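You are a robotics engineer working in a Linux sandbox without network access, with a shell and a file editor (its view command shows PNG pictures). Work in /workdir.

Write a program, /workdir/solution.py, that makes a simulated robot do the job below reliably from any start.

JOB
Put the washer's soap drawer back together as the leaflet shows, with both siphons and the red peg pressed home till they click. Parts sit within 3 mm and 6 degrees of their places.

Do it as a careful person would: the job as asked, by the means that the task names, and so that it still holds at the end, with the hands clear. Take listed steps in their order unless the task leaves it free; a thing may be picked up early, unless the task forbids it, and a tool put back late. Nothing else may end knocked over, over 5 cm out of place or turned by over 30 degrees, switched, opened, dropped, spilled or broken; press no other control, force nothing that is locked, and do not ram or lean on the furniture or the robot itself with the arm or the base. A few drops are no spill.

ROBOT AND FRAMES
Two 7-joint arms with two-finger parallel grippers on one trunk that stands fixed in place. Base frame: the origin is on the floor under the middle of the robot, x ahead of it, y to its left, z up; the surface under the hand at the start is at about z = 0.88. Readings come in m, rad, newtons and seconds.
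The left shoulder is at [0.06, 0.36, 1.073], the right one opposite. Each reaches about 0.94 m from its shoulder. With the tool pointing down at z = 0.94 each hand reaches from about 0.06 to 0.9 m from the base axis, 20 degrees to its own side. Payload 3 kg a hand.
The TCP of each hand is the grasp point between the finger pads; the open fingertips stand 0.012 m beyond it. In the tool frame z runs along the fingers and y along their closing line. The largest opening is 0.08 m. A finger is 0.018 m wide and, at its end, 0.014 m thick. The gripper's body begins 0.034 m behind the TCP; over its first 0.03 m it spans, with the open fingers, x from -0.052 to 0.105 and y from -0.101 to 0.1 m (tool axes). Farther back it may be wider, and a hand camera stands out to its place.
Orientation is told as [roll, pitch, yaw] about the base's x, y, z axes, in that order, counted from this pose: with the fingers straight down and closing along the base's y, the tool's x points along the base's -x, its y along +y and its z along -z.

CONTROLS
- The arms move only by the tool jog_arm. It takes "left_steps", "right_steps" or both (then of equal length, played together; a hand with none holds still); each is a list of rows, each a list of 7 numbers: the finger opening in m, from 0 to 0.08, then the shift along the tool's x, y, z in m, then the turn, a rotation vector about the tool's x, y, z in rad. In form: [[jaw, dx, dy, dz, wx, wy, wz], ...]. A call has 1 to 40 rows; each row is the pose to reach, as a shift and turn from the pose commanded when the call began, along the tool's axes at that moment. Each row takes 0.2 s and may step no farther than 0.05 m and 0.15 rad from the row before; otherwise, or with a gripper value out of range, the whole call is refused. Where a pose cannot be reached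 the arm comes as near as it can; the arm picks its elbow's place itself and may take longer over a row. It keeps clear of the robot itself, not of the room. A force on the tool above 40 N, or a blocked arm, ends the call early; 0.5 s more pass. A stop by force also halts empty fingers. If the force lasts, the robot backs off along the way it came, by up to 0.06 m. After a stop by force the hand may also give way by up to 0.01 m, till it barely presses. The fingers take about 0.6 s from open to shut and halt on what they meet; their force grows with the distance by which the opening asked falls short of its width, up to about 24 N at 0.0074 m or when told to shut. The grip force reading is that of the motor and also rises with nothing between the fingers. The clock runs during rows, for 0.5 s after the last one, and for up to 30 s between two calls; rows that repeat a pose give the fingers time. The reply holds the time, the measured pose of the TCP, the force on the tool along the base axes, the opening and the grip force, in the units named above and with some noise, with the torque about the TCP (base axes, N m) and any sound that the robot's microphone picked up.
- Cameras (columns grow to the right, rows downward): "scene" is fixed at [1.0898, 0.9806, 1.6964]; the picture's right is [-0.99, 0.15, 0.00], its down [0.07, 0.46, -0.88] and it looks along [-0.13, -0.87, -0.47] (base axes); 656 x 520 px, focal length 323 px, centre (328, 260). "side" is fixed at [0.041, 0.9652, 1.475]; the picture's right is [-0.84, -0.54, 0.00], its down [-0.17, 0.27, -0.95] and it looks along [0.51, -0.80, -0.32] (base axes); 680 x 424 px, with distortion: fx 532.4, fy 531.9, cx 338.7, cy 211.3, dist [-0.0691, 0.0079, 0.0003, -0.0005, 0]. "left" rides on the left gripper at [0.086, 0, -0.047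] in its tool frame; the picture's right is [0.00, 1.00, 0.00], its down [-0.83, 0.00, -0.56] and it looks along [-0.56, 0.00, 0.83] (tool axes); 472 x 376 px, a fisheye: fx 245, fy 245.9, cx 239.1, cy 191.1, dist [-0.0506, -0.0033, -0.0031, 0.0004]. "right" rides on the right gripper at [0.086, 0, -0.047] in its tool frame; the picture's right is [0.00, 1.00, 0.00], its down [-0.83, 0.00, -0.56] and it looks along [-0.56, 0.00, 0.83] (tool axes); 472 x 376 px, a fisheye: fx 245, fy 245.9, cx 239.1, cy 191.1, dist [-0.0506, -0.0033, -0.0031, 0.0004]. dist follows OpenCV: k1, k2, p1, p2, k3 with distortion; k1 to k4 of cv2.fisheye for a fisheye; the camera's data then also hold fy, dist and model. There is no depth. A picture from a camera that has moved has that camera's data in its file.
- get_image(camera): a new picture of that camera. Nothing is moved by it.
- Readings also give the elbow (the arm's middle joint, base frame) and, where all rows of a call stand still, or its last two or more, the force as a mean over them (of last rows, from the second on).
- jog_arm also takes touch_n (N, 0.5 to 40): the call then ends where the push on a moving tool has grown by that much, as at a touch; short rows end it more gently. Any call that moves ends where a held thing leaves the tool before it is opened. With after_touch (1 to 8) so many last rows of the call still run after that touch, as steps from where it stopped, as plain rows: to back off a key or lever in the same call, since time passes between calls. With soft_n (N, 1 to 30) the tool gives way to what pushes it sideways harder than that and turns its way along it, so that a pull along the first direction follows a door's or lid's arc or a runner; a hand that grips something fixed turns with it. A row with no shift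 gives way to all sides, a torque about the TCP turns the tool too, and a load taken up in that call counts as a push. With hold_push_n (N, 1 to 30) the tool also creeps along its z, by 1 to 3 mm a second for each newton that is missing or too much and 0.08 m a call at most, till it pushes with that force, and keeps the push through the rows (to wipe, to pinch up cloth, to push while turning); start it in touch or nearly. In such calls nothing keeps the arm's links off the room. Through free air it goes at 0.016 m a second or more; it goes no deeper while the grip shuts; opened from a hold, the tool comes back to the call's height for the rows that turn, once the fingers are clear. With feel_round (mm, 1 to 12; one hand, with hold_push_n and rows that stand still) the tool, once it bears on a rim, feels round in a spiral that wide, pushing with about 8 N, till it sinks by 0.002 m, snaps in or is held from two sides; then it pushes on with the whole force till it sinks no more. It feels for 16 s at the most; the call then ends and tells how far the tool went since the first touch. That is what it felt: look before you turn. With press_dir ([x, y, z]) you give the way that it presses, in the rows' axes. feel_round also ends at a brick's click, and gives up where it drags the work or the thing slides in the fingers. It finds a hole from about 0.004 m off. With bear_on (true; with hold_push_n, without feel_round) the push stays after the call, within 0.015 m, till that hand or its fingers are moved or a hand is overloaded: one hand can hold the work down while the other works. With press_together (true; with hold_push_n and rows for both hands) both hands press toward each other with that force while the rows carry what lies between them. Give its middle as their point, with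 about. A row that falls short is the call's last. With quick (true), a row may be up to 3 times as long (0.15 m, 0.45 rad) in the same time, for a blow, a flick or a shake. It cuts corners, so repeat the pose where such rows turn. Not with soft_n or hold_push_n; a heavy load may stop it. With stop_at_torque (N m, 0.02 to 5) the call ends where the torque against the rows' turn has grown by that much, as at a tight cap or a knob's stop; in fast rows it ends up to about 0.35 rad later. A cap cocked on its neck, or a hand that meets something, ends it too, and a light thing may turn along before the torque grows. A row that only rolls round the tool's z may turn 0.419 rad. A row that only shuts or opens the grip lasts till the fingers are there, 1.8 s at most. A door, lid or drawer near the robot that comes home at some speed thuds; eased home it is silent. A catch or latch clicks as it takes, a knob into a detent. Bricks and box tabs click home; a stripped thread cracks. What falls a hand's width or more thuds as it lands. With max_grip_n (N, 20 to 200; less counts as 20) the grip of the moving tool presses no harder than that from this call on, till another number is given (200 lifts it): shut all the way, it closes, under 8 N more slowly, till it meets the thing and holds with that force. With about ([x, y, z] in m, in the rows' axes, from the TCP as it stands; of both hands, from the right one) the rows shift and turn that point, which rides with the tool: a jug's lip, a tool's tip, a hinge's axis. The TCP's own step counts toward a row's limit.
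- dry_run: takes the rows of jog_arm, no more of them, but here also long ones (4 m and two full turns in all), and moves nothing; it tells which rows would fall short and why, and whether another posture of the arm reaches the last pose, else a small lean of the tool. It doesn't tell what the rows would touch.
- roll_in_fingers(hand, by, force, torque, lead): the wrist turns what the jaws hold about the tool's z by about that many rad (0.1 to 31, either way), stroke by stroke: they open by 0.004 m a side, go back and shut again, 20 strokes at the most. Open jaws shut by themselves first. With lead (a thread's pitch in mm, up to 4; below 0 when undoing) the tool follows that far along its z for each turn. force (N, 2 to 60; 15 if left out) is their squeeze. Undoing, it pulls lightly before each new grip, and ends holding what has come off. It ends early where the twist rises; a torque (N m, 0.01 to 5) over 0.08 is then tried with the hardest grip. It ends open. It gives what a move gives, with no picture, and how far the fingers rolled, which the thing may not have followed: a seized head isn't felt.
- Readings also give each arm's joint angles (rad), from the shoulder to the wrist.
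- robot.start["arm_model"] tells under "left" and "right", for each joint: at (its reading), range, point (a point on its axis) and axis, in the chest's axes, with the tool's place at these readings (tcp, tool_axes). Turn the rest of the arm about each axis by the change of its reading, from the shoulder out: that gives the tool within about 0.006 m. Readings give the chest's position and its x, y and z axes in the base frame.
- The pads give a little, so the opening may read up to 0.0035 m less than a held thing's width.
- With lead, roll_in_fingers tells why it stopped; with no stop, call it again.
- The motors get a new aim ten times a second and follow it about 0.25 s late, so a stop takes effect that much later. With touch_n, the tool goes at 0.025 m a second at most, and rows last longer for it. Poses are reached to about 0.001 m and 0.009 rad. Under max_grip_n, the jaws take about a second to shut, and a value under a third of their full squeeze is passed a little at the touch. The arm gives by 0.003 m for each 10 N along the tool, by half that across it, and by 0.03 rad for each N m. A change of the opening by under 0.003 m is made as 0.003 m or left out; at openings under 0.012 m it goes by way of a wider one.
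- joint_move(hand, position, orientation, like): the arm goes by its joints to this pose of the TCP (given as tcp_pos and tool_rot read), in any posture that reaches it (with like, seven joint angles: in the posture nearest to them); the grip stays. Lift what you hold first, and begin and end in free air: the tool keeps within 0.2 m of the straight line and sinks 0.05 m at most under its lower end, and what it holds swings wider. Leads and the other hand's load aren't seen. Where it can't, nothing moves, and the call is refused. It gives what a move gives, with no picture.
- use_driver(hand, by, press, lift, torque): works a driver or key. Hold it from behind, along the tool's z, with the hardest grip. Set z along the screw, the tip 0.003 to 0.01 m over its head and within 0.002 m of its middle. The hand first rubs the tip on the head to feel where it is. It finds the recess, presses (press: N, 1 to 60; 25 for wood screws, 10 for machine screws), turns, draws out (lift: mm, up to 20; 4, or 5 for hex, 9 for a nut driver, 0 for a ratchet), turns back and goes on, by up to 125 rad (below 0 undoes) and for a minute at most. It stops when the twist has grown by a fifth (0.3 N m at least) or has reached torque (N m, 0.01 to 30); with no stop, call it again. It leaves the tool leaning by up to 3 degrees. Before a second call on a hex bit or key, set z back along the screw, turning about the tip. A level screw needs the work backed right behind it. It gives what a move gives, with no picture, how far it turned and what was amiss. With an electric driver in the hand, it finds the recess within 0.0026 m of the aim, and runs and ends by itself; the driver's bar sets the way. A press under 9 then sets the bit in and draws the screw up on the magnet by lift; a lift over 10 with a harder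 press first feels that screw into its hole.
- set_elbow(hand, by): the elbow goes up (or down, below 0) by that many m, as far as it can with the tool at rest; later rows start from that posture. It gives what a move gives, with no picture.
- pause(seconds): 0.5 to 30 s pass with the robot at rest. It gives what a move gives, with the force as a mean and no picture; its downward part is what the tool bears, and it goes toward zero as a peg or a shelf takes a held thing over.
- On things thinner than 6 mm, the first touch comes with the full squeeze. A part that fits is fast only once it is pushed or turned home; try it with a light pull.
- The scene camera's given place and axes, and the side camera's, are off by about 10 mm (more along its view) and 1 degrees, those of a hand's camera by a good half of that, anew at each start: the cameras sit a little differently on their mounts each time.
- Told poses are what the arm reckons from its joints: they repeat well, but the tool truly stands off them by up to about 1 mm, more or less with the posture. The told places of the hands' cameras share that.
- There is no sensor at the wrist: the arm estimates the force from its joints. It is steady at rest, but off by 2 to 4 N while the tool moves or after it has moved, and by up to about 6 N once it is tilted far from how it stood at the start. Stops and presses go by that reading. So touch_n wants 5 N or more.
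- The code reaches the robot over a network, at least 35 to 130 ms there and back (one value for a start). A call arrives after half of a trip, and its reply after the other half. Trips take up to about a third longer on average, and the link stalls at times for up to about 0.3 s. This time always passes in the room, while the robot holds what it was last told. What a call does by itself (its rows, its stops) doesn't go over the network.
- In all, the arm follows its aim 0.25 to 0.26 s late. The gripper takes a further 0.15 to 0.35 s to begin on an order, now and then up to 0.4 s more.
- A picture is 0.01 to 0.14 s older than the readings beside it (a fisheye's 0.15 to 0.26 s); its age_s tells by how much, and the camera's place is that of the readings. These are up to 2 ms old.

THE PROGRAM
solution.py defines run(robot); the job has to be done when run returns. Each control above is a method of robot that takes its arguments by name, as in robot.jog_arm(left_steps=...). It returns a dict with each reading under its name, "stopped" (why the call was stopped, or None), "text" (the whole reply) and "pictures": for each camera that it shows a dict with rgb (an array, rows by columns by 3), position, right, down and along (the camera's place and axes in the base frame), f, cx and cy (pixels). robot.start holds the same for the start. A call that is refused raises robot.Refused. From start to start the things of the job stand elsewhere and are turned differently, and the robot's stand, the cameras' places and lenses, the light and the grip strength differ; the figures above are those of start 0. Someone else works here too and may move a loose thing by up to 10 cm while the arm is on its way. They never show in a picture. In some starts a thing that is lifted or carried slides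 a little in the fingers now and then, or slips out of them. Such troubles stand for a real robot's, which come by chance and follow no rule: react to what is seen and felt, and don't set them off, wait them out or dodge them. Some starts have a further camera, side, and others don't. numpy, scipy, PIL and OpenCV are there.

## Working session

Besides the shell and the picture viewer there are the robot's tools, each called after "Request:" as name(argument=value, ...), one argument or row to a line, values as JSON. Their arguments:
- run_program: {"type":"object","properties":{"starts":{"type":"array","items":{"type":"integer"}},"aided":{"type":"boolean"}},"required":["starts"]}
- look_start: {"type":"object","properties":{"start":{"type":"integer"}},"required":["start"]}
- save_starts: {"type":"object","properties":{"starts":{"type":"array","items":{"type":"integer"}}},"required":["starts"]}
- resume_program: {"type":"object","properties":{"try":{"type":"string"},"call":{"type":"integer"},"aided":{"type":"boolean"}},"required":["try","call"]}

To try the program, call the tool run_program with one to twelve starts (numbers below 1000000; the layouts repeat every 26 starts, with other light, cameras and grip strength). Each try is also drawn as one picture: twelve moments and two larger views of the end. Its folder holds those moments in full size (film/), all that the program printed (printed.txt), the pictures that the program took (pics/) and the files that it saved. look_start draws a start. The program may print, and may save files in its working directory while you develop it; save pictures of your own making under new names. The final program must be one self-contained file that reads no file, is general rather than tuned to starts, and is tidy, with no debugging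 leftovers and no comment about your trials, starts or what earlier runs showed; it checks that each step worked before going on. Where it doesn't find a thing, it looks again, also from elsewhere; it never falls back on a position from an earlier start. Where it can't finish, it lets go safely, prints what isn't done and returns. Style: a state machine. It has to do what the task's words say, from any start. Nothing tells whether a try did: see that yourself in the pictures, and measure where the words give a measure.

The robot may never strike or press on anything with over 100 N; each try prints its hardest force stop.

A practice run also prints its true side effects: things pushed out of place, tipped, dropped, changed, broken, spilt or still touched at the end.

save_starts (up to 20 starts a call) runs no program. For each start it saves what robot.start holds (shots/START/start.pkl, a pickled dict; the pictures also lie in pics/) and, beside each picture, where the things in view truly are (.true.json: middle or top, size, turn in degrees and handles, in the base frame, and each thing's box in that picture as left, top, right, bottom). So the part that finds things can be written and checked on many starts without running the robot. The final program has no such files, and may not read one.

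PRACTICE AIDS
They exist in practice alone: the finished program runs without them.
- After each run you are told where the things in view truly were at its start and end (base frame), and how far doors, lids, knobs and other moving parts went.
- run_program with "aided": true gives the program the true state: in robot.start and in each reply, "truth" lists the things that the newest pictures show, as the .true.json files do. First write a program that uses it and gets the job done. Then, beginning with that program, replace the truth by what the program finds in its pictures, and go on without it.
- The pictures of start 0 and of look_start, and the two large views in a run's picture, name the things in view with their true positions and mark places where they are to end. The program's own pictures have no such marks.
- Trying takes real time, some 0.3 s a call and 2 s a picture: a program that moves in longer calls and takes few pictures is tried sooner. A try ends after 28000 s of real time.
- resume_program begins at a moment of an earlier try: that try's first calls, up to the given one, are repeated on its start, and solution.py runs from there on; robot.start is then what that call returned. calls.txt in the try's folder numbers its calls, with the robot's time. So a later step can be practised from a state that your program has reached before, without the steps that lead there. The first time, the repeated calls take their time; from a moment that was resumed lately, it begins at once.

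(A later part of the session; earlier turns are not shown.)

```bash
cd /workdir && cat src/g_scene.py src/h_plan.py
```

```text
# ---------------------------------------------------------------------------
# What is known of the bench
# ---------------------------------------------------------------------------

class Scene:
    """Where the drawer, the leaflet and the parts are, and the pictures since anything was last moved."""

    def __init__(self, rig):
        self.rig, self.parts, self.views = rig, leaflet_steps(), []
        self.bench = self.drawer = self.leaflet = None
        self.white = {hand: np.ones(3) for hand in HANDS}

    def furniture(self):
        return Boxes.join([FURNITURE.at(self.bench), LEAFLET.at(self.leaflet)])

    def things(self, without=None):
        """Everything on the bench but that part, and but what the hands hold."""
        resting = [part.shape.solid.at(part.pose) for part in self.parts
                   if part is not without and part.pose is not None and not part.holder]
        return Boxes.join([BODY.solid.at(self.drawer), Boxes.join([FITTINGS, BENCH]).at(self.bench), self.furniture()] + resting)

    def load(self, hand):
        return next((part for part in self.parts if part.holder == hand), None)

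    def hand(self, hand):
        """The boxes of a hand and its load, in the tool's frame."""
        part = self.load(hand)
        return Boxes.join([hand_boxes(self.rig.opening(hand)), part and part.shape.solid.at(inverse(part.grasp.tools))])

    def limb(self, hand):
        return Boxes.join([self.rig.arms[hand].boxes(self.rig.joints(hand)), self.hand(hand).at(self.rig.tool(hand))])

    def held_pose(self, part):
        return self.rig.tool(part.holder) @ inverse(part.grasp.tools)

    def goal(self, part):
        return self.drawer @ part.seat

    def look(self, hand):
        """A new picture, set right by what it shows of the drawer."""
        rig, view = self.rig, self.rig.picture(hand)
        loads = [part.shape.solid.at(self.held_pose(part) if part.holder else part.pose)
                 for part in self.parts if part.pose is not None]
        bare = inverse(rig.drift[hand]) @ view.frame
        fit = Fit([view], BODY, rig.drift[hand] @ self.drawer, [MM] * 3 + [0.003] * 3, about=view.frame, start=self.drawer,
                  reaches=(3, 2, 1.5), others=Boxes.join(loads + [self.furniture()]))
        view.drawer_fit = fit
        if fit.count > 80 and fit.support > 0.5:
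            view.frame = self.drawer @ inverse(fit.pose) @ view.frame
            rig.drift[hand] = view.frame @ inverse(bare)
        return self.keep(view)

    def keep(self, view):
        view.set_backdrop(self.white[view.hand], self.drawer, self.furniture())
        self.views.append(view)
        return view

    def search(self, part):
        """Looks for a resting part in the pictures at hand. Returns the merit of the best find."""
        twins = [twin.shape.solid.grown(3 * MM).at(twin.pose) for twin in self.parts
                 if twin.kind is part.kind and twin is not part and twin.pose is not None]
        others = Boxes.join([self.things(part)] + twins)
        hints = [self.bench @ rack for rack in part.kind.racks] + [self.goal(part)] + [part.pose] * (part.pose is not None)
        points = coloured_spots(self.views, part.kind, self.bench, others, 4)
        if part.pose is not None:
            points.sort(key=lambda point: size(point - part.pose[:3, 3]) > 0.07)
        best, merit = None, 0
        for point in points:
            best, merit = max((best, merit), search_part(self.views, part.kind, point, others, hints), key=lambda find: find[1])
            if merit > 1.3:
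                break
        part.pose, part.bore = levelled(best.pose, part.kind) if merit > 1 else None, 0.0
        if part.pose is not None:
            self.weigh_bore(part, self.views)
        return merit

    def weigh_bore(self, part, views):
        """Turns a siphon's pose end for end where the pictures show its bore at the other end."""
        if part.kind.bored:
            part.bore += sum(bore_evidence(view, part.pose, self.things(part)) for view in views)
            if part.bore < 0:
                over = pose((0, 0, 39 * MM), turn(math.pi * EX))
                part.pose, part.bore = part.pose @ over, -part.bore
                if part.holder:
                    part.grasp.tools = inverse(over) @ part.grasp.tools

    def confirm(self, part, view):
        """Whether the newest picture shows a resting part where it was; if so its pose is refined."""
        others = self.things(part)
        fit = fit_part([view], part.kind, part.pose, others, [1.5 * MM] * 3 + [0.03] * 3)
        if fit.count < 15:
            return True
        if fit.support + colour_share(view, part.kind, fit.pose, others) < 0.95:
            return False
        earlier = telling_views([v for v in self.views if v is not view] or [view], spot(part.pose, part.shape.middle), others, 2)
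        part.pose = fit_part([view] + earlier, part.kind, part.pose, others, [2 * MM] * 3 + [0.05] * 3).pose
        self.weigh_bore(part, [view])
        return True

    def take(self, part, hand):
        """Notes that the fingers have shut on a part, which brings it midway between the pads and flat to them."""
        planned, held = part.grasp, inverse(part.pose) @ self.rig.tool(hand)
        off = difference(planned.tools, held) * (1, 0, 1, 0, 1, 0)
        part.holder, part.grasp = hand, Grasps(planned.tools @ nudge(off), planned.widths, planned.costs)
        part.pose, self.views = self.held_pose(part), []

    def measure_hold(self, part, views):
        """Fits the part in the fingers. Returns the fit's merit."""
        tool, others, guess = self.rig.tool(part.holder), self.things(part), self.held_pose(part)
        spread = (4 * MM, 0.6 * MM, 4 * MM, 0.012, 0.12, 0.012)

        def merit(fit):
            return fit.support + np.mean([colour_share(view, part.kind, fit.pose, others) for view in views])

        best = fit_part(views, part.kind, guess, others, spread, tool, reach=8)
        if merit(best) < 1.35:
            slides = [tool @ nudge((x, 0, z, 0, angle, 0)) @ inverse(tool) @ guess
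                      for x, z, angle in itertools.product((-5 * MM, 0, 5 * MM), (0, 6 * MM), (-0.2, 0, 0.2))]
            best = max([best] + [fit_part(views, part.kind, slid, others, spread, tool, reach=8) for slid in slides], key=merit)
        if best.count > 15 and merit(best) > 0.9:
            part.grasp.tools = inverse(best.pose) @ tool
        part.pose = self.held_pose(part)
        self.weigh_bore(part, views)
        return merit(best) if best.count > 15 else 1.0


# ---------------------------------------------------------------------------
# Planning: grasps, passes from hand to hand, and places to look from
# ---------------------------------------------------------------------------

APPROACH, LIFT, ABOVE_HOVER, SPARE = 55 * MM, 60 * MM, 35 * MM, 4 * MM
PASS_COST, FETCH_COST = 2.0, 8.0
Stance = namedtuple("Stance", "cost hand tool joints grasp spare")


def least_gap(boxes, lines, fixed, need):
    """The least gap of the boxes along lines of poses (n, steps, 4, 4); it stops looking where that is under `need`."""
    gaps = np.full(len(lines), 0.012)
    frames = np.broadcast_to(boxes.frames, (len(lines),) + boxes.frames.shape[-3:])
    for k in range(lines.shape[1]):
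        some = gaps >= need
        gaps[some] = np.minimum(gaps[some], Boxes(frames[some], boxes.halves).at(lines[some, k]).gap(fixed, 0.012))
    return gaps


def crowding(gaps, need):
    return np.where(gaps >= need, np.maximum(1 - gaps / (6 * MM), 0), np.inf)


def lean(tools):
    return 1 + tools[..., 2, 2]


class Planner:
    def __init__(self, rig, scene):
        self.rig, self.scene = rig, scene
        self.rng = np.random.default_rng(0)
        self.parked = {hand: Boxes.join([]) for hand in HANDS}
        self.partners = {}

    def postures(self, hand, lines, fixed):
        """For lines of poses, the best posture to begin each in, and its cost (inf where there is none)."""
        arm, count = self.rig.arms[hand], 4
        if not len(lines):
            return np.zeros((0, 7)), np.zeros(0)
        starts, ok = arm.postures_for(lines[:, 0], count)
        costs = np.full(ok.shape, np.inf)
        if ok.any():
            path, through = arm.follow(lines[np.nonzero(ok)[0]], starts[ok])
            gaps = np.full(len(path), -1.0)
            gaps[through] = Space(arm, None, fixed).limb_gap(path[through][:, [0, len(lines[0]) // 2, -1]]).min(1, initial=1)
            costs[ok] = 0.25 * arm.strain(path).max(1) + crowding(gaps / 3, MM / 3)
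        best = (costs + 0.02 * size(starts - self.rig.joints(hand))).argmin(1)
        return starts[np.arange(len(lines)), best], costs[np.arange(len(lines)), best]

    def stances(self, hand, lines, costs, fixed, grasps=None, spares=None, most=900):
        """The cheapest lines that the arm can follow, as stances with their index."""
        some = np.argsort(costs)[:min(most, np.isfinite(costs).sum())]
        joints, effort = self.postures(hand, lines[some], fixed)
        found = [(Stance(costs[k] + e, hand, lines[k, 0], q, grasps and grasps[k], None if spares is None else spares[k]), k)
                 for k, q, e in zip(some, joints, effort) if np.isfinite(e)]
        return sorted(found, key=lambda pair: pair[0].cost)

    def _round_about(self, part, hand):
        return Boxes.join([self.scene.things(part), self.parked[OTHER[hand]]])

    @staticmethod
    def spun(kind, grasps):
        """Each grasp in each of the part's like turns, and which grasp each of these came from."""
        spin, index = np.divmod(np.arange(len(kind.spins) * len(grasps.costs)), len(grasps.costs))
        return Grasps(kind.spins[spin] @ grasps.tools[index], grasps.widths[index], grasps.costs[index]), index

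    def picks(self, part):
        """Ways to take a resting part, with the index of their grasp."""
        grasps, index = self.spun(part.kind, part.kind.grasps)
        keep = lean(part.pose @ grasps.tools) < 1.02
        grasps, index, things = grasps[keep], index[keep], self.scene.things(part)
        tools = part.pose @ grasps.tools
        lines = np.stack([backed(tools, back) for back in (APPROACH, 30 * MM, 12 * MM, 0)]
                         + [raised(tools, up) for up in (20 * MM, 40 * MM, LIFT)], 1)
        costs, spares = np.full(len(tools), np.inf), np.zeros(len(tools))
        for spare, extra in ((2.5 * MM, 1.0), (4.5 * MM, 0.4), (8 * MM, 0.0)):
            some = np.nonzero(np.isfinite(costs) | (extra == 1.0))[0]
            gaps = least_gap(grasps[some].hands(spare), lines[some][:, [3, 2, 1, 0, 4, 5, 6]], things, 0.7 * MM)
            trial = crowding(gaps, 0.7 * MM) + extra
            better = some[trial < costs[some]]
            costs[better], spares[better] = trial[trial < costs[some]], spare
        costs += grasps.costs + 0.8 * lean(tools)
        found = [(stance, index[k]) for hand in HANDS
                 for stance, k in self.stances(hand, lines[:, [0, 1, 3, 5, 6]], costs, self._round_about(part, hand), grasps, spares)]
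        return sorted(found, key=lambda pair: pair[0].cost)

    def placings(self, part, grasps, hands):
        """Ways to bring a part to its seat with these grasps, with the index of their grasp."""
        grasps, index = self.spun(part.kind, grasps)
        tools = self.scene.goal(part) @ grasps.tools
        keep = (lean(tools) < 0.6) & (grasps.costs < UNSURE)
        grasps, index, tools = grasps[keep], index[keep], tools[keep]
        heights = np.linspace(part.hover + ABOVE_HOVER, part.release, 6)
        lines = np.stack([raised(tools, up) for up in heights] + [backed(raised(tools, part.release), back)
                                                                  for back in (15 * MM, 30 * MM, APPROACH)], 1)
        gaps = least_gap(grasps.hands(SPARE), lines[:, [5, 4, 6, 3, 7, 2, 8, 1, 0]], self.scene.things(part), 0.7 * MM)
        costs = crowding(gaps, 0.7 * MM) + grasps.costs + 2.5 * lean(tools)
        return [(stance, index[k]) for hand in hands
                for stance, k in self.stances(hand, lines[:, [0, 2, 4, 5, 8]], costs, self._round_about(part, hand), grasps)]

    def pairings(self, kind, held, grasps):
        """The cost of each of these grasps (as spun) for a second hand, while the first one holds the part."""
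        fixed = Boxes.join([held.hands(SPARE).at(backed(held.tools, back)) for back in (0, 20 * MM)] + [held.hands(0).at(held.tools)])
        costs = np.full(len(grasps.costs), np.inf)
        facing = grasps.tools[:, :3, 2] @ held.tools[:3, 2]
        bodies = [Boxes.join([PALM, LENS])]
        some = np.nonzero((facing < 0.75) & (grasps.costs < UNSURE))[0]
        lines = np.stack([backed(grasps.tools[some], back) for back in (0, 15 * MM, 35 * MM)], 1)
        wide = least_gap(bodies[0].grown(8 * MM), lines[:, :1], fixed, 0)
        some, lines, wide = some[wide >= 0], lines[wide >= 0], wide[wide >= 0]
        gaps = least_gap(grasps[some].hands(6 * MM), lines, fixed, 2 * MM)
        costs[some] = crowding(gaps, 2 * MM) + 0.5 * crowding(wide / 2, 0) + 0.6 * np.maximum(facing[some] + 0.3, 0)
        return costs

    def onward(self, part, passes):
        """For each hand, what it costs to get from each grasp to the seat with at most so many passes."""
        kind = part.kind
        tables = {hand: np.full(len(kind.grasps.costs), np.inf) for hand in HANDS}
        for stance, k in self.placings(part, kind.grasps, HANDS):
            tables[stance.hand][k] = min(tables[stance.hand][k], stance.cost)
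        yield tables
        grasps = self.spun(kind, kind.grasps)[0]
        for _ in range(passes):
            before, tables = tables, {hand: table.copy() for hand, table in tables.items()}
            for hand in HANDS:
                table = before[OTHER[hand]].copy()
                for _ in range(6):
                    k = table.argmin()
                    if np.isinf(table[k]):
                        break
                    if (kind, k) not in self.partners:
                        self.partners[kind, k] = self.pairings(kind, kind.grasps[k], grasps).reshape(len(kind.spins), -1).min(0)
                    through = before[OTHER[hand]][k] + PASS_COST + self.partners[kind, k] + kind.grasps.costs
                    tables[hand] = np.minimum(tables[hand], through)
                    alike = size(difference(kind.grasps.tools[k], kind.grasps.tools) * (40, 40, 40, 1, 1, 1))
                    table += 1.5 * np.exp(-alike ** 2)
                    table[k] = np.inf
            yield tables

    def pick_plans(self, part):
        """Ways to take the part, the best first. Those that lead no farther than to a free place cost FETCH_COST more."""
        picks, plans = self.picks(part), []
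        for passes, tables in enumerate(self.onward(part, 2) if picks else []):
            plans = sorted((stance._replace(cost=stance.cost + min(tables[stance.hand][k], FETCH_COST)) for stance, k in picks),
                           key=lambda plan: plan.cost)
            if plans[0].cost < picks[0][0].cost + (passes + 1) * PASS_COST + 1:
                break
        return plans

    def place_plans(self, part):
        held = Grasps(part.grasp.tools[None], np.array([part.grasp.widths]), np.zeros(1))
        return [stance for stance, _ in self.placings(part, held, [part.holder])]

    def pass_plans(self, part):
        """Pairs of stances, the giver's and the taker's, for passing the part to the other hand."""
        taker = OTHER[part.holder]
        grasps, index = self.spun(part.kind, part.kind.grasps)
        pairing = self.pairings(part.kind, part.grasp, grasps)
        for tables in self.onward(part, 1):
            costs = pairing + tables[taker][index]
            for _ in range(6):
                k = costs.argmin()
                if np.isinf(costs[k]):
                    break
                yield from self._meetings(part, grasps[k])[:2]
                costs += 0.7 * np.exp(-size(difference(grasps.tools[k], grasps.tools)[:, 3:]) ** 2)
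                costs[k] = np.inf

    def _meetings(self, part, grasp):
        giver, taker, things = part.holder, OTHER[part.holder], self.scene.things(part)
        count = 6000
        places = self.rng.uniform((0.36, -0.25, TABLE_TOP + 0.06), (0.68, 0.25, TABLE_TOP + 0.38), (count, 3))
        poses = pose(places, Rotation.random(count, random_state=self.rng).as_matrix())
        tools = {giver: poses @ part.grasp.tools, taker: poses @ grasp.tools}
        across = (tools["right"][:, 1, 2] - tools["left"][:, 1, 2])
        costs = 5 * (places[:, 2] - TABLE_TOP) + 6 * np.maximum(0.12 - BODY.solid.at(self.scene.drawer).distance(
            places * (1, 1, 0) + BOARD_TOP * EZ).min(1), 0) + 0.3 * (lean(tools[giver]) + lean(tools[taker])) - 0.5 * across
        costs[(across < 0.3) | (np.maximum(lean(tools[giver]), lean(tools[taker])) > 1.35)] = np.inf
        lines = {giver: np.stack([tools[giver], backed(tools[giver], APPROACH)], 1),
                 taker: np.stack([backed(tools[taker], APPROACH), tools[taker]], 1)}
        for hand in HANDS:
            some = np.isfinite(costs)
            costs[some] += crowding(least_gap(hand_boxes(0.05).grown(6 * MM), lines[hand][some], things, 6 * MM), 6 * MM)
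        takers = {k: stance for stance, k in self.stances(taker, lines[taker], costs, things, most=400)}
        costs = np.array([takers[k].cost if k in takers else np.inf for k in range(count)])
        pairs = []
        for stance, k in self.stances(giver, lines[giver], costs, things)[:20]:
            giving, taking = [self.rig.arms[s.hand].boxes(s.joints) for s in (stance, takers[k])]
            if giving.gap(taking, 0.06) > 0.04:
                pairs.append((stance, takers[k]._replace(grasp=grasp, spare=6 * MM)))
        return pairs

    def press_plans(self, part, hand):
        """Stances from which the shut fingertips come down on top of a part that stands in its seat."""
        top = self.scene.goal(part) @ pose(part.shape.points[:, 2].max() * EZ)
        leans = pose(axes=turn(np.array([0, 0.25, -0.25])[:, None] * EY) @ TOOL_DOWN)
        tools = backed((top @ spins(24)[:, None] @ leans).reshape(-1, 4, 4), 12 * MM)
        lines = np.stack([raised(tools, up) for up in (APPROACH, 30 * MM, 12 * MM, 0)], 1)
        costs = crowding(least_gap(hand_boxes(0), lines, self.scene.things(part), MM), MM) + 20 * lean(tools)
        return sorted((stance._replace(cost=stance.cost + 0.5 * (h != hand)) for h in HANDS
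                       for stance, _ in self.stances(h, lines, costs, self._round_about(part, h))), key=lambda stance: stance.cost)

    def put_down_plans(self, part):
        """Stances over free places on the table; from there the hand goes straight down."""
        hand, count, things = part.holder, 1500, self.scene.things(part)
        axes = turn(self.rng.normal(size=(count, 3)) * (0.3, 0.3, 0)) @ turn(self.rng.uniform(-3.2, 3.2, (count, 1)) * EZ) @ TOOL_DOWN
        tools = pose(self.rng.uniform((0.36, -0.35, 0), (0.85, 0.35, 0), (count, 3)), axes)
        tools[:, 2, 3] = TABLE_TOP + 2 * MM - self.scene.hand(hand).at(tools).corners()[..., 2].min(1)
        fall = apply(tools @ inverse(part.grasp.tools), part.shape.points)[..., 2].min(1) - TABLE_TOP
        upright = Boxes(*[array[things.corners().reshape(-1, 8, 3)[..., 2].max(1) > TABLE_TOP + 4 * MM]
                          for array in (things.frames, things.halves)])
        room = upright.distance(tools[:, :3, 3]).min(1)
        lines = np.stack([raised(tools, LIFT), raised(tools, 30 * MM), tools], 1)
        costs = (crowding(least_gap(self.scene.hand(hand), lines, upright, 8 * MM), 8 * MM) + 60 * fall + lean(tools)
                 + 25 * np.maximum(0.11 - room, 0) + 2 * size(tools[:, :2, 3] - (0.5, 0)))
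        return [stance for stance, _ in self.stances(hand, lines, costs, self._round_about(part, hand), most=100)]

    def viewpoints(self, hand, points, distance, merit, without=None, fixed=None):
        """Stances from which the camera sees the points from about that far; merit rates directions and tool poses."""
        count, aim, rng = 2500, points.mean(0), self.rng
        fixed = fixed or Boxes.join([self.scene.things(), self.scene.limb(OTHER[hand])])
        screens = Boxes.join([self.scene.things(without), hand_boxes(self.rig.opening(OTHER[hand])).at(self.rig.tool(OTHER[hand]))])
        axes = turn(rng.normal(size=(count, 3)) * (0.45, 0.45, 0)) @ turn(rng.uniform(-3.2, 3.2, (count, 1)) * EZ) @ TOOL_DOWN
        rays = unit(rng.uniform((-0.45, -0.5, 1), (0.45, 0.1, 1), (count, 3)))
        ranges = distance * rng.uniform(0.85, 1.6, count)
        tools = pose(aim - (axes @ apply(CAMERA, rays * ranges[:, None])[..., None])[..., 0], axes)
        eyes = spot(tools, CAMERA[:3, 3])
        costs = 2 * np.abs(ranges / distance - 1) + 0.5 * lean(tools) + size(rays - (0, -0.2, 1)) - merit(unit(eyes - aim), tools)
        costs += crowding(least_gap(self.scene.hand(hand).grown(4 * MM), tools[:, None], fixed, 9 * MM), 9 * MM)
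        some = np.argsort(costs)[:min(500, np.isfinite(costs).sum())]
        toward = (eyes[some, None] - points).reshape(-1, 3)
        hidden = screens.depth(np.tile(points, (len(some), 1)), unit(toward)) < size(toward)
        return [stance for stance, _ in self.stances(hand, tools[some, None], costs[some] + 5 * hidden.reshape(
            len(some), len(points)).mean(1), fixed, most=120)]
```

```bash
cd /workdir && cat src/c_view.py
```

```text
# ---------------------------------------------------------------------------
# Pictures, and fitting shapes to their edges
# ---------------------------------------------------------------------------

def within(value, low, high, soft):
    return np.clip(np.minimum(value - low, high - value) / soft + 0.5, 0, 1)


# Hue from and to (degrees), and the least saturation.
HUES = {"pink": (-55, -6, 0.2), "red": (-5, 15, 0.48), "yellow": (41, 66, 0.5), "green": (72, 135, 0.28),
        "teal": (155, 199, 0.28), "blue": (206, 238, 0.28), "purple": (250, 290, 0.25)}


def colour_match(rgb, colour, on_drawer):
    """How well each pixel shows the colour, from 0 to 1. In front of the drawer, grey has to be darker to count."""
    hue, saturation, value = np.moveaxis(cv2.cvtColor(rgb / np.float32(255), cv2.COLOR_RGB2HSV), -1, 0)
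    if colour in HUES:
        low, high, least = HUES[colour]
        least = least * np.clip((1.15 - value) / 0.4, 0.5, 1)
        return within((hue + 60) % 360 - 60, low, high, 4) * within(saturation, least, 2, 0.1) * (value > 0.02)
    warmth = (rgb[..., 0] - rgb[..., 2]) / (rgb.max(-1) + 1)
    plain = within(saturation + 0.3 * value, -1, 0.41, 0.08)
    if colour == "grey":
        return plain * within(value, 0.13, np.where(on_drawer, 0.3, 0.72), 0.06) * within(warmth, -0.15, 1, 0.06)
    dark = within(value, -1, np.where(on_drawer, 0.22, 0.32), 0.06) * within(saturation * value, -1, 0.08, 0.02)
    return np.maximum(dark, plain * within(value, 0, 0.6, 0.1) * within(warmth, -0.25, 0.1, 0.06) * ~on_drawer)


class View:
    """A picture of a hand's camera. frame is the camera's pose, hides is what may stand in its way."""

    def __init__(self, picture, hand):
        self.hand = hand
        self.rgb = np.asarray(picture["rgb"])
        self.smooth = cv2.GaussianBlur(self.rgb.astype(np.float32), (0, 0), 0.6)
        self.focal = np.array([picture["f"], picture.get("fy", picture["f"])])
        self.centre = np.array([picture["cx"], picture["cy"]])
        self.bend = np.array(picture.get("dist", np.zeros(4)), float)[:4]
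        u, _, vt = np.linalg.svd(np.array([picture["right"], picture["down"], picture["along"]], float).T)
        self.told = pose(picture["position"], u @ vt)
        self.frame = self.told
        self.hides = Boxes.join([])
        self._white, self._on_drawer, self._on_wood, self._tints = None, None, None, {}

    @property
    def eye(self):
        return self.frame[:3, 3]

    def _bent(self, angle):
        square = angle * angle
        return angle * (1 + square * np.polyval(self.bend[::-1], square))

    def pixels(self, points):
        local = (points - self.eye) @ self.frame[:3, :3]
        off = size(local[..., :2])[..., None] + 1e-12
        angle = np.minimum(np.arctan2(off, local[..., 2:]), 1.4)
        return self.centre + self.focal * self._bent(angle) * local[..., :2] / off

    def rays(self, pixels):
        flat = (pixels - self.centre) / self.focal
        off = size(flat)[..., None] + 1e-12
        angle = off.copy()
        for _ in range(8):
            angle += off - self._bent(angle)
        return np.concatenate([np.sin(angle) * flat / off, np.cos(angle)], -1) @ self.frame[:3, :3].T

    def inside(self, pixels):
        limit = np.array(self.rgb.shape[1::-1]) - 4
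        return np.all((pixels > 3) & (pixels < limit), -1) & (size((pixels - self.centre) / self.focal) < 0.96)

    def clear(self, points, others=None):
        """Whether neither the robot nor those other boxes stand between the camera and each point."""
        rays = self.eye - points
        return Boxes.join([self.hides, others]).depth(points, unit(rays)) > size(rays)

    def sample(self, image, pixels):
        pixels = pixels.astype(np.float32)
        return cv2.remap(image, pixels[..., 0], pixels[..., 1], cv2.INTER_LINEAR, borderMode=cv2.BORDER_REPLICATE)

    def set_backdrop(self, white, drawer, foreign):
        """Notes the camera's colour cast, and which pixels show the drawer and which the bare bench."""
        rows, columns = self.rgb.shape[:2]
        pixels = np.mgrid[1.5:rows:4, 1.5:columns:4][::-1].transpose(1, 2, 0)
        rays = self.rays(pixels).reshape(-1, 3)
        on_drawer = np.isfinite(BODY.solid.grown(2 * MM).at(drawer).depth(self.eye, rays))
        on_wood = (np.isfinite(TABLE.at(drawer).depth(self.eye, rays)) & self.inside(pixels).ravel()
                   & np.isinf(Boxes.join([self.hides, foreign]).depth(self.eye, rays)))
        self._on_drawer, self._on_wood = [cv2.resize(np.uint8(mask).reshape(pixels.shape[:2]), (columns, rows)) > 0
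                                          for mask in (on_drawer, on_wood)]
        self._white, self._tints = np.float32(white), {}

    def tint(self, colour):
        """How well each pixel shows that colour. Grey and black away from the wood tell nothing: 0.5."""
        if colour not in self._tints:
            match = colour_match(self.smooth / self._white, colour, self._on_drawer)
            self._tints[colour] = np.float32(match if colour in HUES else np.where(self._on_wood, match, np.minimum(match, 0.5)))
        return self._tints[colour]


class Edges:
    """The points of a shape's edges that a view shows, and where the picture has them."""

    def __init__(self, view, shape, t, reach, others=None, colour=None, creases=True):
        self.view = view
        toward = unit(spot(inverse(t), view.eye) - shape.points)
        a, b = np.sum(toward * shape.face_a, 1), np.sum(toward * shape.face_b, 1)
        outline = a * b < 0
        pick = np.nonzero(outline | (shape.sharp & (np.minimum(a, b) > 0) & creases))[0]
        pick = pick[np.abs(np.sum(toward[pick] * shape.along[pick], 1)) < 0.97]
        pick = pick[view.inside(view.pixels(apply(t, shape.points[pick])))]
        pick = pick[np.isinf(shape.core.depth(shape.points[pick], toward[pick]))]
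        pick = pick[view.clear(apply(t, shape.points[pick] + toward[pick] * MM), others)]
        outward = unit(shape.face_a[pick] + shape.face_b[pick])
        if not creases:
            free = np.isinf(shape.core.depth(shape.points[pick] + outward * MM, -toward[pick]))
            pick, outward = pick[free], outward[free]
        self.index, self.points = pick, shape.points[pick]
        self.normal, self.found, self.weight = np.zeros((len(pick), 2)), np.zeros((len(pick), 2)), np.zeros(len(pick))
        if len(pick):
            pixels = view.pixels(apply(t, self.points))
            along = unit(view.pixels(apply(t, self.points + 0.1 * MM * shape.along[pick])) - pixels)
            self.normal = along[:, ::-1] * (-1, 1)
            out = view.pixels(apply(t, self.points + 0.1 * MM * outward)) - pixels
            self.normal *= np.where(np.sum(out * self.normal, 1) < 0, -1, 1)[:, None]
            self._search(pixels, along, reach, colour, outline[pick] & (not creases))

    def _search(self, pixels, along, reach, colour, bordering):
        steps = np.arange(-reach - 2, reach + 2.01, 0.25)
        line = pixels[:, None] + steps[:, None] * self.normal[:, None]
        profile = sum(self.view.sample(self.view.smooth, line + k * along[:, None]) for k in (-1, 0, 1)) / 3
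        slope = size(profile[:, 4:] - profile[:, :-4])[:, 5:-5]
        steps, middle = steps[8:-8], slope[:, 1:-1]
        score = middle * (middle >= slope[:, :-2]) * (middle > slope[:, 2:]) * np.exp(-0.5 * (steps / reach) ** 2)
        if colour:
            tint = self.view.sample(self.view.tint(colour), line)
            step = np.clip((tint[:, :-16] - tint[:, 16:] - 0.1) / 0.4, 0, 1)
            score *= np.where(bordering[:, None], step, 1)
        rows, best = np.arange(len(pixels)), score.argmax(1)
        before, peak, after = slope[rows, best], slope[rows, best + 1], slope[rows, best + 2]
        offset = steps[best] + 0.25 * np.clip(0.5 * (before - after) / (before - 2 * peak + after - 1e-9), -1, 1)
        self.found = pixels + offset[:, None] * self.normal
        self.weight = np.clip((score[rows, best] - 4) / 10, 0, 1)

    def misses(self, t):
        return np.sum((self.view.pixels(apply(t, self.points)) - self.found) * self.normal, -1)

    def system(self, t, tolerance):
        """Normal equations for a small shift and turn of t along its own axes."""
        miss = self.misses(t)
        slopes = (self.misses(t @ nudge(np.eye(6) * 1e-5)) - miss) / 1e-5
        weight = self.weight / (1 + (miss / tolerance) ** 2) ** 2 / EDGE_NOISE ** 2
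        return (slopes * weight) @ slopes.T, (slopes * weight) @ miss


EDGE_NOISE = 0.8


class Fit:
    """A shape's pose, fitted to the edges in some views, starting from and held near a guess.

    The spread tells how far the pose may differ from the guess: six numbers along and about the axes of
    the frame `about` (the shape's own if not given). support is the share of edge points that agree.
    """

    def __init__(self, views, shape, guess, spread, about=None, reaches=(4, 2.5, 1.5, 1.5), start=None, **how):
        link = np.eye(4) if about is None else inverse(about) @ guess
        carry = np.zeros((6, 6))
        carry[:3, :3] = carry[3:, 3:] = link[:3, :3]
        carry[:3, 3:] = np.cross(link[:3, 3], link[:3, :3].T).T
        prior = carry.T @ np.diag(np.asarray(spread, float) ** -2.0) @ carry
        self.pose = guess if start is None else start
        for reach in reaches:
            self.edges = [Edges(view, shape, self.pose, reach, **how) for view in views]
            for _ in range(3):
                systems = [e.system(self.pose, max(0.6, reach * 0.6)) for e in self.edges]
                self.knowledge = sum((s[0] for s in systems), np.zeros((6, 6)))
                pull = sum(s[1] for s in systems) + prior @ difference(guess, self.pose)
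                self.pose = self.pose @ nudge(-np.linalg.solve(self.knowledge + prior, pull))
        agree = np.concatenate([(np.abs(e.misses(self.pose)) < 0.9) * (e.weight > 0.3) for e in self.edges] + [[]])
        self.count = len(agree)
        self.support = agree.sum() / max(self.count, 1)
```

```bash
cd /workdir && cat src/d_find.py
```

```text
# ---------------------------------------------------------------------------
# Finding the drawer, and the cameras' places on the hands
# ---------------------------------------------------------------------------

def drawer_guesses(view):
    """Places where the picture, laid flat at the height of the rim, shows a pale box with wood all round."""
    cell = 5 * MM
    x, y = np.meshgrid(np.arange(0.2, 1.15, cell), np.arange(-0.75, 0.75, cell))
    points = np.stack([x, y, np.full_like(x, BOARD_TOP + RIM * MM)], -1)
    pixels = view.pixels(points)
    seen = (view.inside(pixels) & view.clear(points.reshape(-1, 3)).reshape(x.shape)).astype(np.float32)
    red, _, blue = np.moveaxis(view.sample(view.smooth, pixels), -1, 0)
    warmth = (red - blue) / (red + blue + 1)
    wood = np.median(warmth[(seen > 0) & (x < 0.8)])
    warmth = np.where(red + blue > 70, np.abs(warmth - wood + 0.2), 0.1).clip(0, 0.2).astype(np.float32)

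    def mean(mask):
        mask = (mask / mask.sum()).astype(np.float32)
        share = cv2.filter2D(seen, -1, mask)
        return np.where(share > 0.5, cv2.filter2D(warmth * seen, -1, mask) / (share + 1e-6), np.nan)

    across = np.arange(-36, 37) * cell / MM
    yaws, scores = np.arange(0, 180, 5) * DEG, []
    for yaw in yaws:
        u = across * math.cos(yaw) + across[:, None] * math.sin(yaw)
        v = across[:, None] * math.cos(yaw) - across * math.sin(yaw)
        beyond = np.maximum(np.abs(u) - 113, np.abs(v) - 63)
        sides = [mean((beyond > 0) & (beyond < 50) & side) for side in (u > 113, u < -113, v > 63, v < -63)]
        scores.append(np.min(sides, 0) + np.mean(sides, 0) - 3 * mean(beyond < 0))
    scores, guesses = np.nan_to_num(np.array(scores), nan=-1), []
    for _ in range(3):
        k, *best = np.unravel_index(scores.argmax(), scores.shape)
        place = np.array([x[tuple(best)], y[tuple(best)], BOARD_TOP])
        guesses += [pose(place, turn(EZ * (yaws[k] + flip))) for flip in (0, math.pi)]
        scores[:, np.hypot(x - place[0], y - place[1]) < 0.05] = -1
    return guesses


def fit_drawer(view, guess, doubts):
    """The best fit of the drawer in one picture, from starting points ever farther from the guess."""
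    spread = (0.02, 0.02, 0.01, 0.015, 0.015, 0.1)
    fits = [Fit([view], BODY, guess, spread, reaches=(5, 3, 2, 1.5))]
    for doubt in doubts:
        if max(fit.support for fit in fits) < 0.8:
            fits += [Fit([view], BODY, guess @ pose((x, y, 0)), spread, reaches=(6, 4, 3, 2, 1.5))
                     for x, y in itertools.product((-doubt, 0, doubt), repeat=2) if x or y]
    return max(fits, key=lambda fit: fit.support)


def find_drawer(views):
    """The drawer's fit in each of the pictures, where all of them together show it best."""
    best = max((fit_drawer(view, guess, [9 * MM]) for view in views for guess in drawer_guesses(view)),
               key=lambda fit: fit.support)
    ways = [[fit_drawer(view, guess, [6 * MM, 14 * MM]) for view in views] for guess in (best.pose, best.pose @ ABOUT_TURN)]
    return max(ways, key=lambda fits: sum(fit.support for fit in fits))


class Calibration:
    """The drawer's pose and each camera's place on its hand, from all pictures of the drawer so far."""

    ARM_ERROR = np.array([0.5 * MM] * 3 + [0.0015] * 3)
    SPREAD = np.concatenate([[0.05, 0.05, 0.3 * MM, 0.001, 0.001, 0.3]] + [[0.004, 0.004, 0.008] + [0.01] * 3] * 2)

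    def __init__(self, guess):
        self.level = pose([*guess[:2, 3], BOARD_TOP], axes_from(EZ, guess[:3, 0]))
        self.values, self.sights = np.zeros(18), []

    def _poses(self, values):
        drawer, *mounts = nudge(values.reshape(3, 6))
        return self.level @ drawer, dict(zip(HANDS, mounts))

    @property
    def drawer(self):
        return self._poses(self.values)[0]

    @property
    def mounts(self):
        return self._poses(self.values)[1]

    def add(self, view, fit):
        doubt = np.linalg.inv(fit.knowledge + np.eye(6)) + np.diag(self.ARM_ERROR ** 2)
        self.sights.append((view.hand, view.told, inverse(view.frame) @ fit.pose, np.linalg.cholesky(np.linalg.inv(doubt)).T))
        self.values = least_squares(self._misses, self.values, loss="soft_l1", f_scale=3, x_scale=self.SPREAD).x

    def _misses(self, values):
        drawer, mounts = self._poses(values)
        return np.concatenate([values / self.SPREAD] + [weight @ difference(told @ mounts[hand] @ seen, drawer)
                                                        for hand, told, seen, weight in self.sights])


def white_of(view, drawer):
    """The camera's colour cast, from how it shows the white drawer."""
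    points = np.random.default_rng(0).uniform((-0.1, -0.05, 0.045), (0.1, 0.05, 0.046), (400, 3))
    colours = view.sample(view.smooth, view.pixels(apply(drawer, points))[None])[0] + 1
    colours = colours[np.argsort(colours.max(1))[40:240]]
    return np.median(colours / colours.mean(1, keepdims=True), 0)


def fit_leaflet(views, drawer, others):
    """The leaflet's pose, from the outline of its face."""
    guess = drawer @ LEAFLET_GUESS
    fits = [Fit(views, LEAFLET_SHEET, guess @ LEAFLET_FACE, (0.03, 0.03, 0.001, 0.002, 0.002, 0.08), about=guess,
                start=guess @ nudge((x, y, 0, 0, 0, yaw)) @ LEAFLET_FACE, reaches=(10, 6, 3, 2), others=others)
            for x, y, yaw in itertools.product((-0.012, 0.012), (-0.012, 0, 0.012), (-0.04, 0.04))]
    best = max(fits, key=lambda fit: fit.support)
    return best.pose @ inverse(LEAFLET_FACE), best.support


# ---------------------------------------------------------------------------
# Finding a part by its colour and outline
# ---------------------------------------------------------------------------

def coloured_spots(views, kind, drawer, others, count):
    """Points over the bench at which all the views that can see them show the part's colour."""
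    rng = np.random.default_rng(0)
    points = [np.zeros((0, 3))]
    for view in views:
        pixels = np.argwhere(view.tint(kind.colour) > 0.6)[:, ::-1].astype(float)
        pixels = rng.permutation(pixels[view.inside(pixels)])[:3000]
        rays = view.rays(pixels)
        heights = BOARD_TOP + rng.uniform(-8, 60, len(rays)) * MM
        some = view.eye + rays * ((heights - view.eye[2]) / np.minimum(rays[:, 2], -0.05))[:, None]
        some = some[WORKPLACE.at(drawer).distance(some)[:, 0] < 0]
        points.append(some[view.clear(some, others)][:400])
    points = np.concatenate(points)
    if not len(points):
        return []
    shown, hidden = np.zeros(len(points)), np.zeros(len(points))
    for view in views:
        pixels = view.pixels(points)
        seen = view.inside(pixels) & view.clear(points, others)
        tint = view.sample(view.tint(kind.colour), pixels[None])[0]
        shown, hidden = shown + seen * tint, hidden + seen * (1 - tint)
    merit, spots = (shown / (shown + hidden + 1)) ** 4, []
    best = np.argsort(-merit)[:1200]
    points, merit = points[best], merit[best]
    apartness = size(points[:, None] - points) / kind.shape.radius
    while len(spots) < count and merit.max() > 0.02:
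        group = apartness[np.argmax(merit * np.sqrt((apartness < 0.8) @ merit))] < 0.8
        spots.append(np.average(points[group], 0, merit[group]))
        merit[group | (size(points - spots[-1]) < kind.shape.radius)] = 0
    return spots


def telling_views(views, point, others, count):
    """The views that show the surroundings of a point from nearest and from the most different sides."""
    around = point + np.random.default_rng(0).normal(size=(30, 3)) * 8 * MM
    around[:, 2] = np.maximum(around[:, 2], point[2])
    worth = np.array([np.mean(view.inside(view.pixels(around)) & view.clear(around, others))
                      / max(size(view.eye - point), 0.12) for view in views])
    ways, chosen = unit(np.array([view.eye for view in views]) - point), []
    while len(chosen) < count and worth.max() > 0.2:
        k = worth.argmax()
        chosen.append(views[k])
        worth *= np.clip(size(ways - ways[k]) / 0.6, 0.3, 1)
        worth[k] = 0
    return chosen


class Silhouette:
    """Rays of some views round a point, each marked by whether it shows the part's colour."""

    def __init__(self, views, kind, point, others, count=350):
        rng = np.random.default_rng(0)
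        self.kind, rows = kind, []
        for view in views:
            tint = view.tint(kind.colour)
            scale = view.focal[0] * kind.shape.radius / size(view.eye - point)
            pixels = view.pixels(point) + rng.uniform(-1.7, 1.7, (8000, 2)) * scale
            pixels = pixels[view.inside(pixels)]
            if len(pixels) < count:
                continue
            near = view.sample(cv2.blur(tint, (int(scale / 3) | 1,) * 2), pixels[None])[0]
            chance = 0.12 + np.minimum(near * 4, 1)
            chance *= min(count / chance.sum(), 1)
            pick = rng.random(len(pixels)) < chance
            rays = view.rays(pixels[pick])
            rows.append((np.tile(view.eye, (len(rays), 1)), rays, view.sample(tint, pixels[None, pick])[0], 1 / chance[pick],
                         Boxes.join([view.hides, others]).depth(view.eye, rays)))
        self.origins, self.rays, self.tints, self.weights, self.free = map(np.concatenate, zip(*rows))

    def _hits(self, poses):
        free = np.minimum(self.free, self.kind.shiny.at(poses).depth(self.origins, self.rays) - MM)
        return self.kind.shape.solid.at(poses).depth(self.origins, self.rays) < free

    def score(self, poses):
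        return self._hits(poses) @ (self.weights * (2 * self.tints - 1))

    def share(self, t):
        """How much of the part's image at that pose has its colour."""
        weights = self._hits(t) * self.weights
        return weights @ self.tints / (weights.sum() + 20)


def likely_poses(silhouette, kind, point):
    """Poses round a point that match the silhouette: the best ones, and the best turned over in every way."""
    rng = np.random.default_rng(0)
    centred = pose(-kind.shape.middle)

    def improved(poses, spread, tries):
        steps = rng.normal(size=(len(poses), tries, 6)) * spread * np.array([kind.shape.radius] * 3 + [0.8] * 3)
        steps[:, ::2, 3:] = 0
        steps[:, 0] = 0
        trials = poses[:, None] @ nudge(steps)
        scores = silhouette.score(trials @ centred)
        return trials[np.arange(len(poses)), scores.argmax(1)], scores.max(1)

    def quarters(turns):
        return turn(np.array(turns) * math.pi / 2)

    lying = quarters([(0, 0, 0), (2, 0, 0), (0, 1, 0), (0, -1, 0), (1, 0, 0), (-1, 0, 0)])[:3 if kind.round else 6]
    axes = (spins(24)[:, None, :3, :3] @ lying).reshape(-1, 3, 3)
    poses = pose(point, np.concatenate([axes, Rotation.random(60 if kind.round else 150, random_state=rng).as_matrix()]))
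    scores = silhouette.score(poses @ centred)
    for count, spread in ((24, 0.2), (16, 0.16), (10, 0.13), (6, 0.1), (4, 0.08), (3, 0.06), (3, 0.05)):
        poses, scores = improved(poses[unlike(poses, scores, kind, count)], spread, 200 // count)
    over = quarters([(2, 0, 0)] if kind.round else [(1, 0, 0), (2, 0, 0), (3, 0, 0), (0, 2, 0), (0, 0, 2)])
    poses = np.concatenate([poses, poses[scores.argmax()] @ pose(axes=over)])
    for spread in (0.1, 0.07, 0.05, 0.035, 0.025, 0.02):
        poses, scores = improved(poses, spread, 25)
    return list(poses[unlike(poses, scores, kind, 5)] @ centred)


def apart(a, b, kind):
    """The distance and the angle between poses of a part, its symmetry aside."""
    distance = size(spot(a, kind.shape.middle) - spot(b, kind.shape.middle))
    if kind.round:
        return distance, np.arccos(np.clip(np.sum(a[..., :3, 2] * b[..., :3, 2], -1), -1, 1))
    return distance, size(difference(a[..., None, :, :], b[..., None, :, :] @ kind.spins)[..., 3:]).min(-1)


def levelled(t, kind):
    """The same pose, but a round part spun so that its y is level."""
    return pose(t[:3, 3], axes_from(t[:3, 2], EZ + 0.01 * EX)) if kind.round else t


def unlike(poses, scores, kind, count):
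    left, keep = np.argsort(-scores), []
    while len(left) and len(keep) < count:
        keep.append(left[0])
        left = left[apart(poses[left], poses[left[0]], kind)[1] > 0.45]
    return np.array(keep)


def fit_part(views, kind, guess, others, spread=(0.005,) * 3 + (0.12,) * 3, about=None, reach=5):
    """A part's fit near a guess: by all its edges at once, or by its outline first if that does better."""
    about = guess @ pose(kind.shape.middle) if about is None else about
    rough = Fit(views, kind.shape, guess, spread, about, reaches=(reach, reach * 0.6, 2.5), others=others,
                colour=kind.colour, creases=False)
    return max((Fit(views, kind.shape, guess, spread, about, reaches=(2, 1.5), others=others, start=start)
                for start in (rough.pose, guess)), key=lambda fit: fit.support)


def unrest(kind, poses, others):
    """How far a part at these poses is from resting on something without being sunk in it, from 0 to 1."""
    sunk = -kind.shape.core.at(poses).gap(others)
    afloat = kind.shape.solid.at(poses).gap(others)
    return np.clip((np.maximum(sunk, afloat) - 2 * MM) / (8 * MM), 0, 1)


def search_part(views, kind, point, others, hints):
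    """The best fit of a resting part near a point, with its merit (about 1.6 for a true one), or None."""
    views = telling_views(views, point, others, 4)
    if len(views) < 2:
        return None, 0
    silhouette = Silhouette(views, kind, point, others)
    guesses = likely_poses(silhouette, kind, point)
    guesses += [hint for hint in hints if size(spot(hint, kind.shape.middle) - point) < kind.shape.radius]
    fits = [fit_part(views, kind, guess, others) for guess in guesses]
    poses = np.array([fit.pose for fit in fits])
    scores = silhouette.score(poses)
    marks = np.array([fit.support * (fit.count > 20) for fit in fits]) - 0.6 * unrest(kind, poses, others)
    expected = sum(0.15 * (apart(poses, hint, kind)[0] < 4 * MM) * (apart(poses, hint, kind)[1] < 0.2) for hint in hints)
    k = np.argmax(scores / max(scores.max(), 1) + marks + expected + 0.06 * (poses[:, 2, 2] > 0.98))
    return fits[k], silhouette.share(poses[k]) + marks[k]


def bore_evidence(view, t, others):
    """Above 0 where the view bears out which end of a siphon is the open one, below 0 where it speaks against it."""
    angles = np.arange(16) * math.pi / 8
    circle = np.stack([np.cos(angles), np.sin(angles), 0 * angles], 1)
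    evidence = 0.0
    for end, z in ((1, 0), (-1, 39)):
        points = apply(t, (np.concatenate([circle * radius for radius in (1.5, 3.5, 7)]) + z * EZ) * MM)
        toward = view.eye - points.mean(0)
        pixels = -end * unit(toward) @ t[:3, 2] * view.focal[0] * 5 * MM / size(toward)
        if pixels > 1.5 and np.all(view.inside(view.pixels(points)) & view.clear(points + unit(toward) * 3 * MM, others)):
            light = view.sample(view.smooth, view.pixels(points)[None])[0].max(-1)
            share = np.percentile(light[:32], 25) / (np.median(light[32:]) + 1)
            evidence += end * pixels ** 2 * np.clip(0.72 - share, -0.25, 0.25)
    return evidence


def colour_share(view, kind, t, others):
    """How much of what the view would show of a part at that pose has its colour."""
    points = apply(t, kind.shape.filling)
    pixels = view.pixels(points)
    seen = view.inside(pixels) & view.clear(points, Boxes.join([others, kind.shiny.at(t)]))
    return (view.sample(view.tint(kind.colour), pixels[None])[0] @ seen + 2) / (seen.sum() + 3)
```

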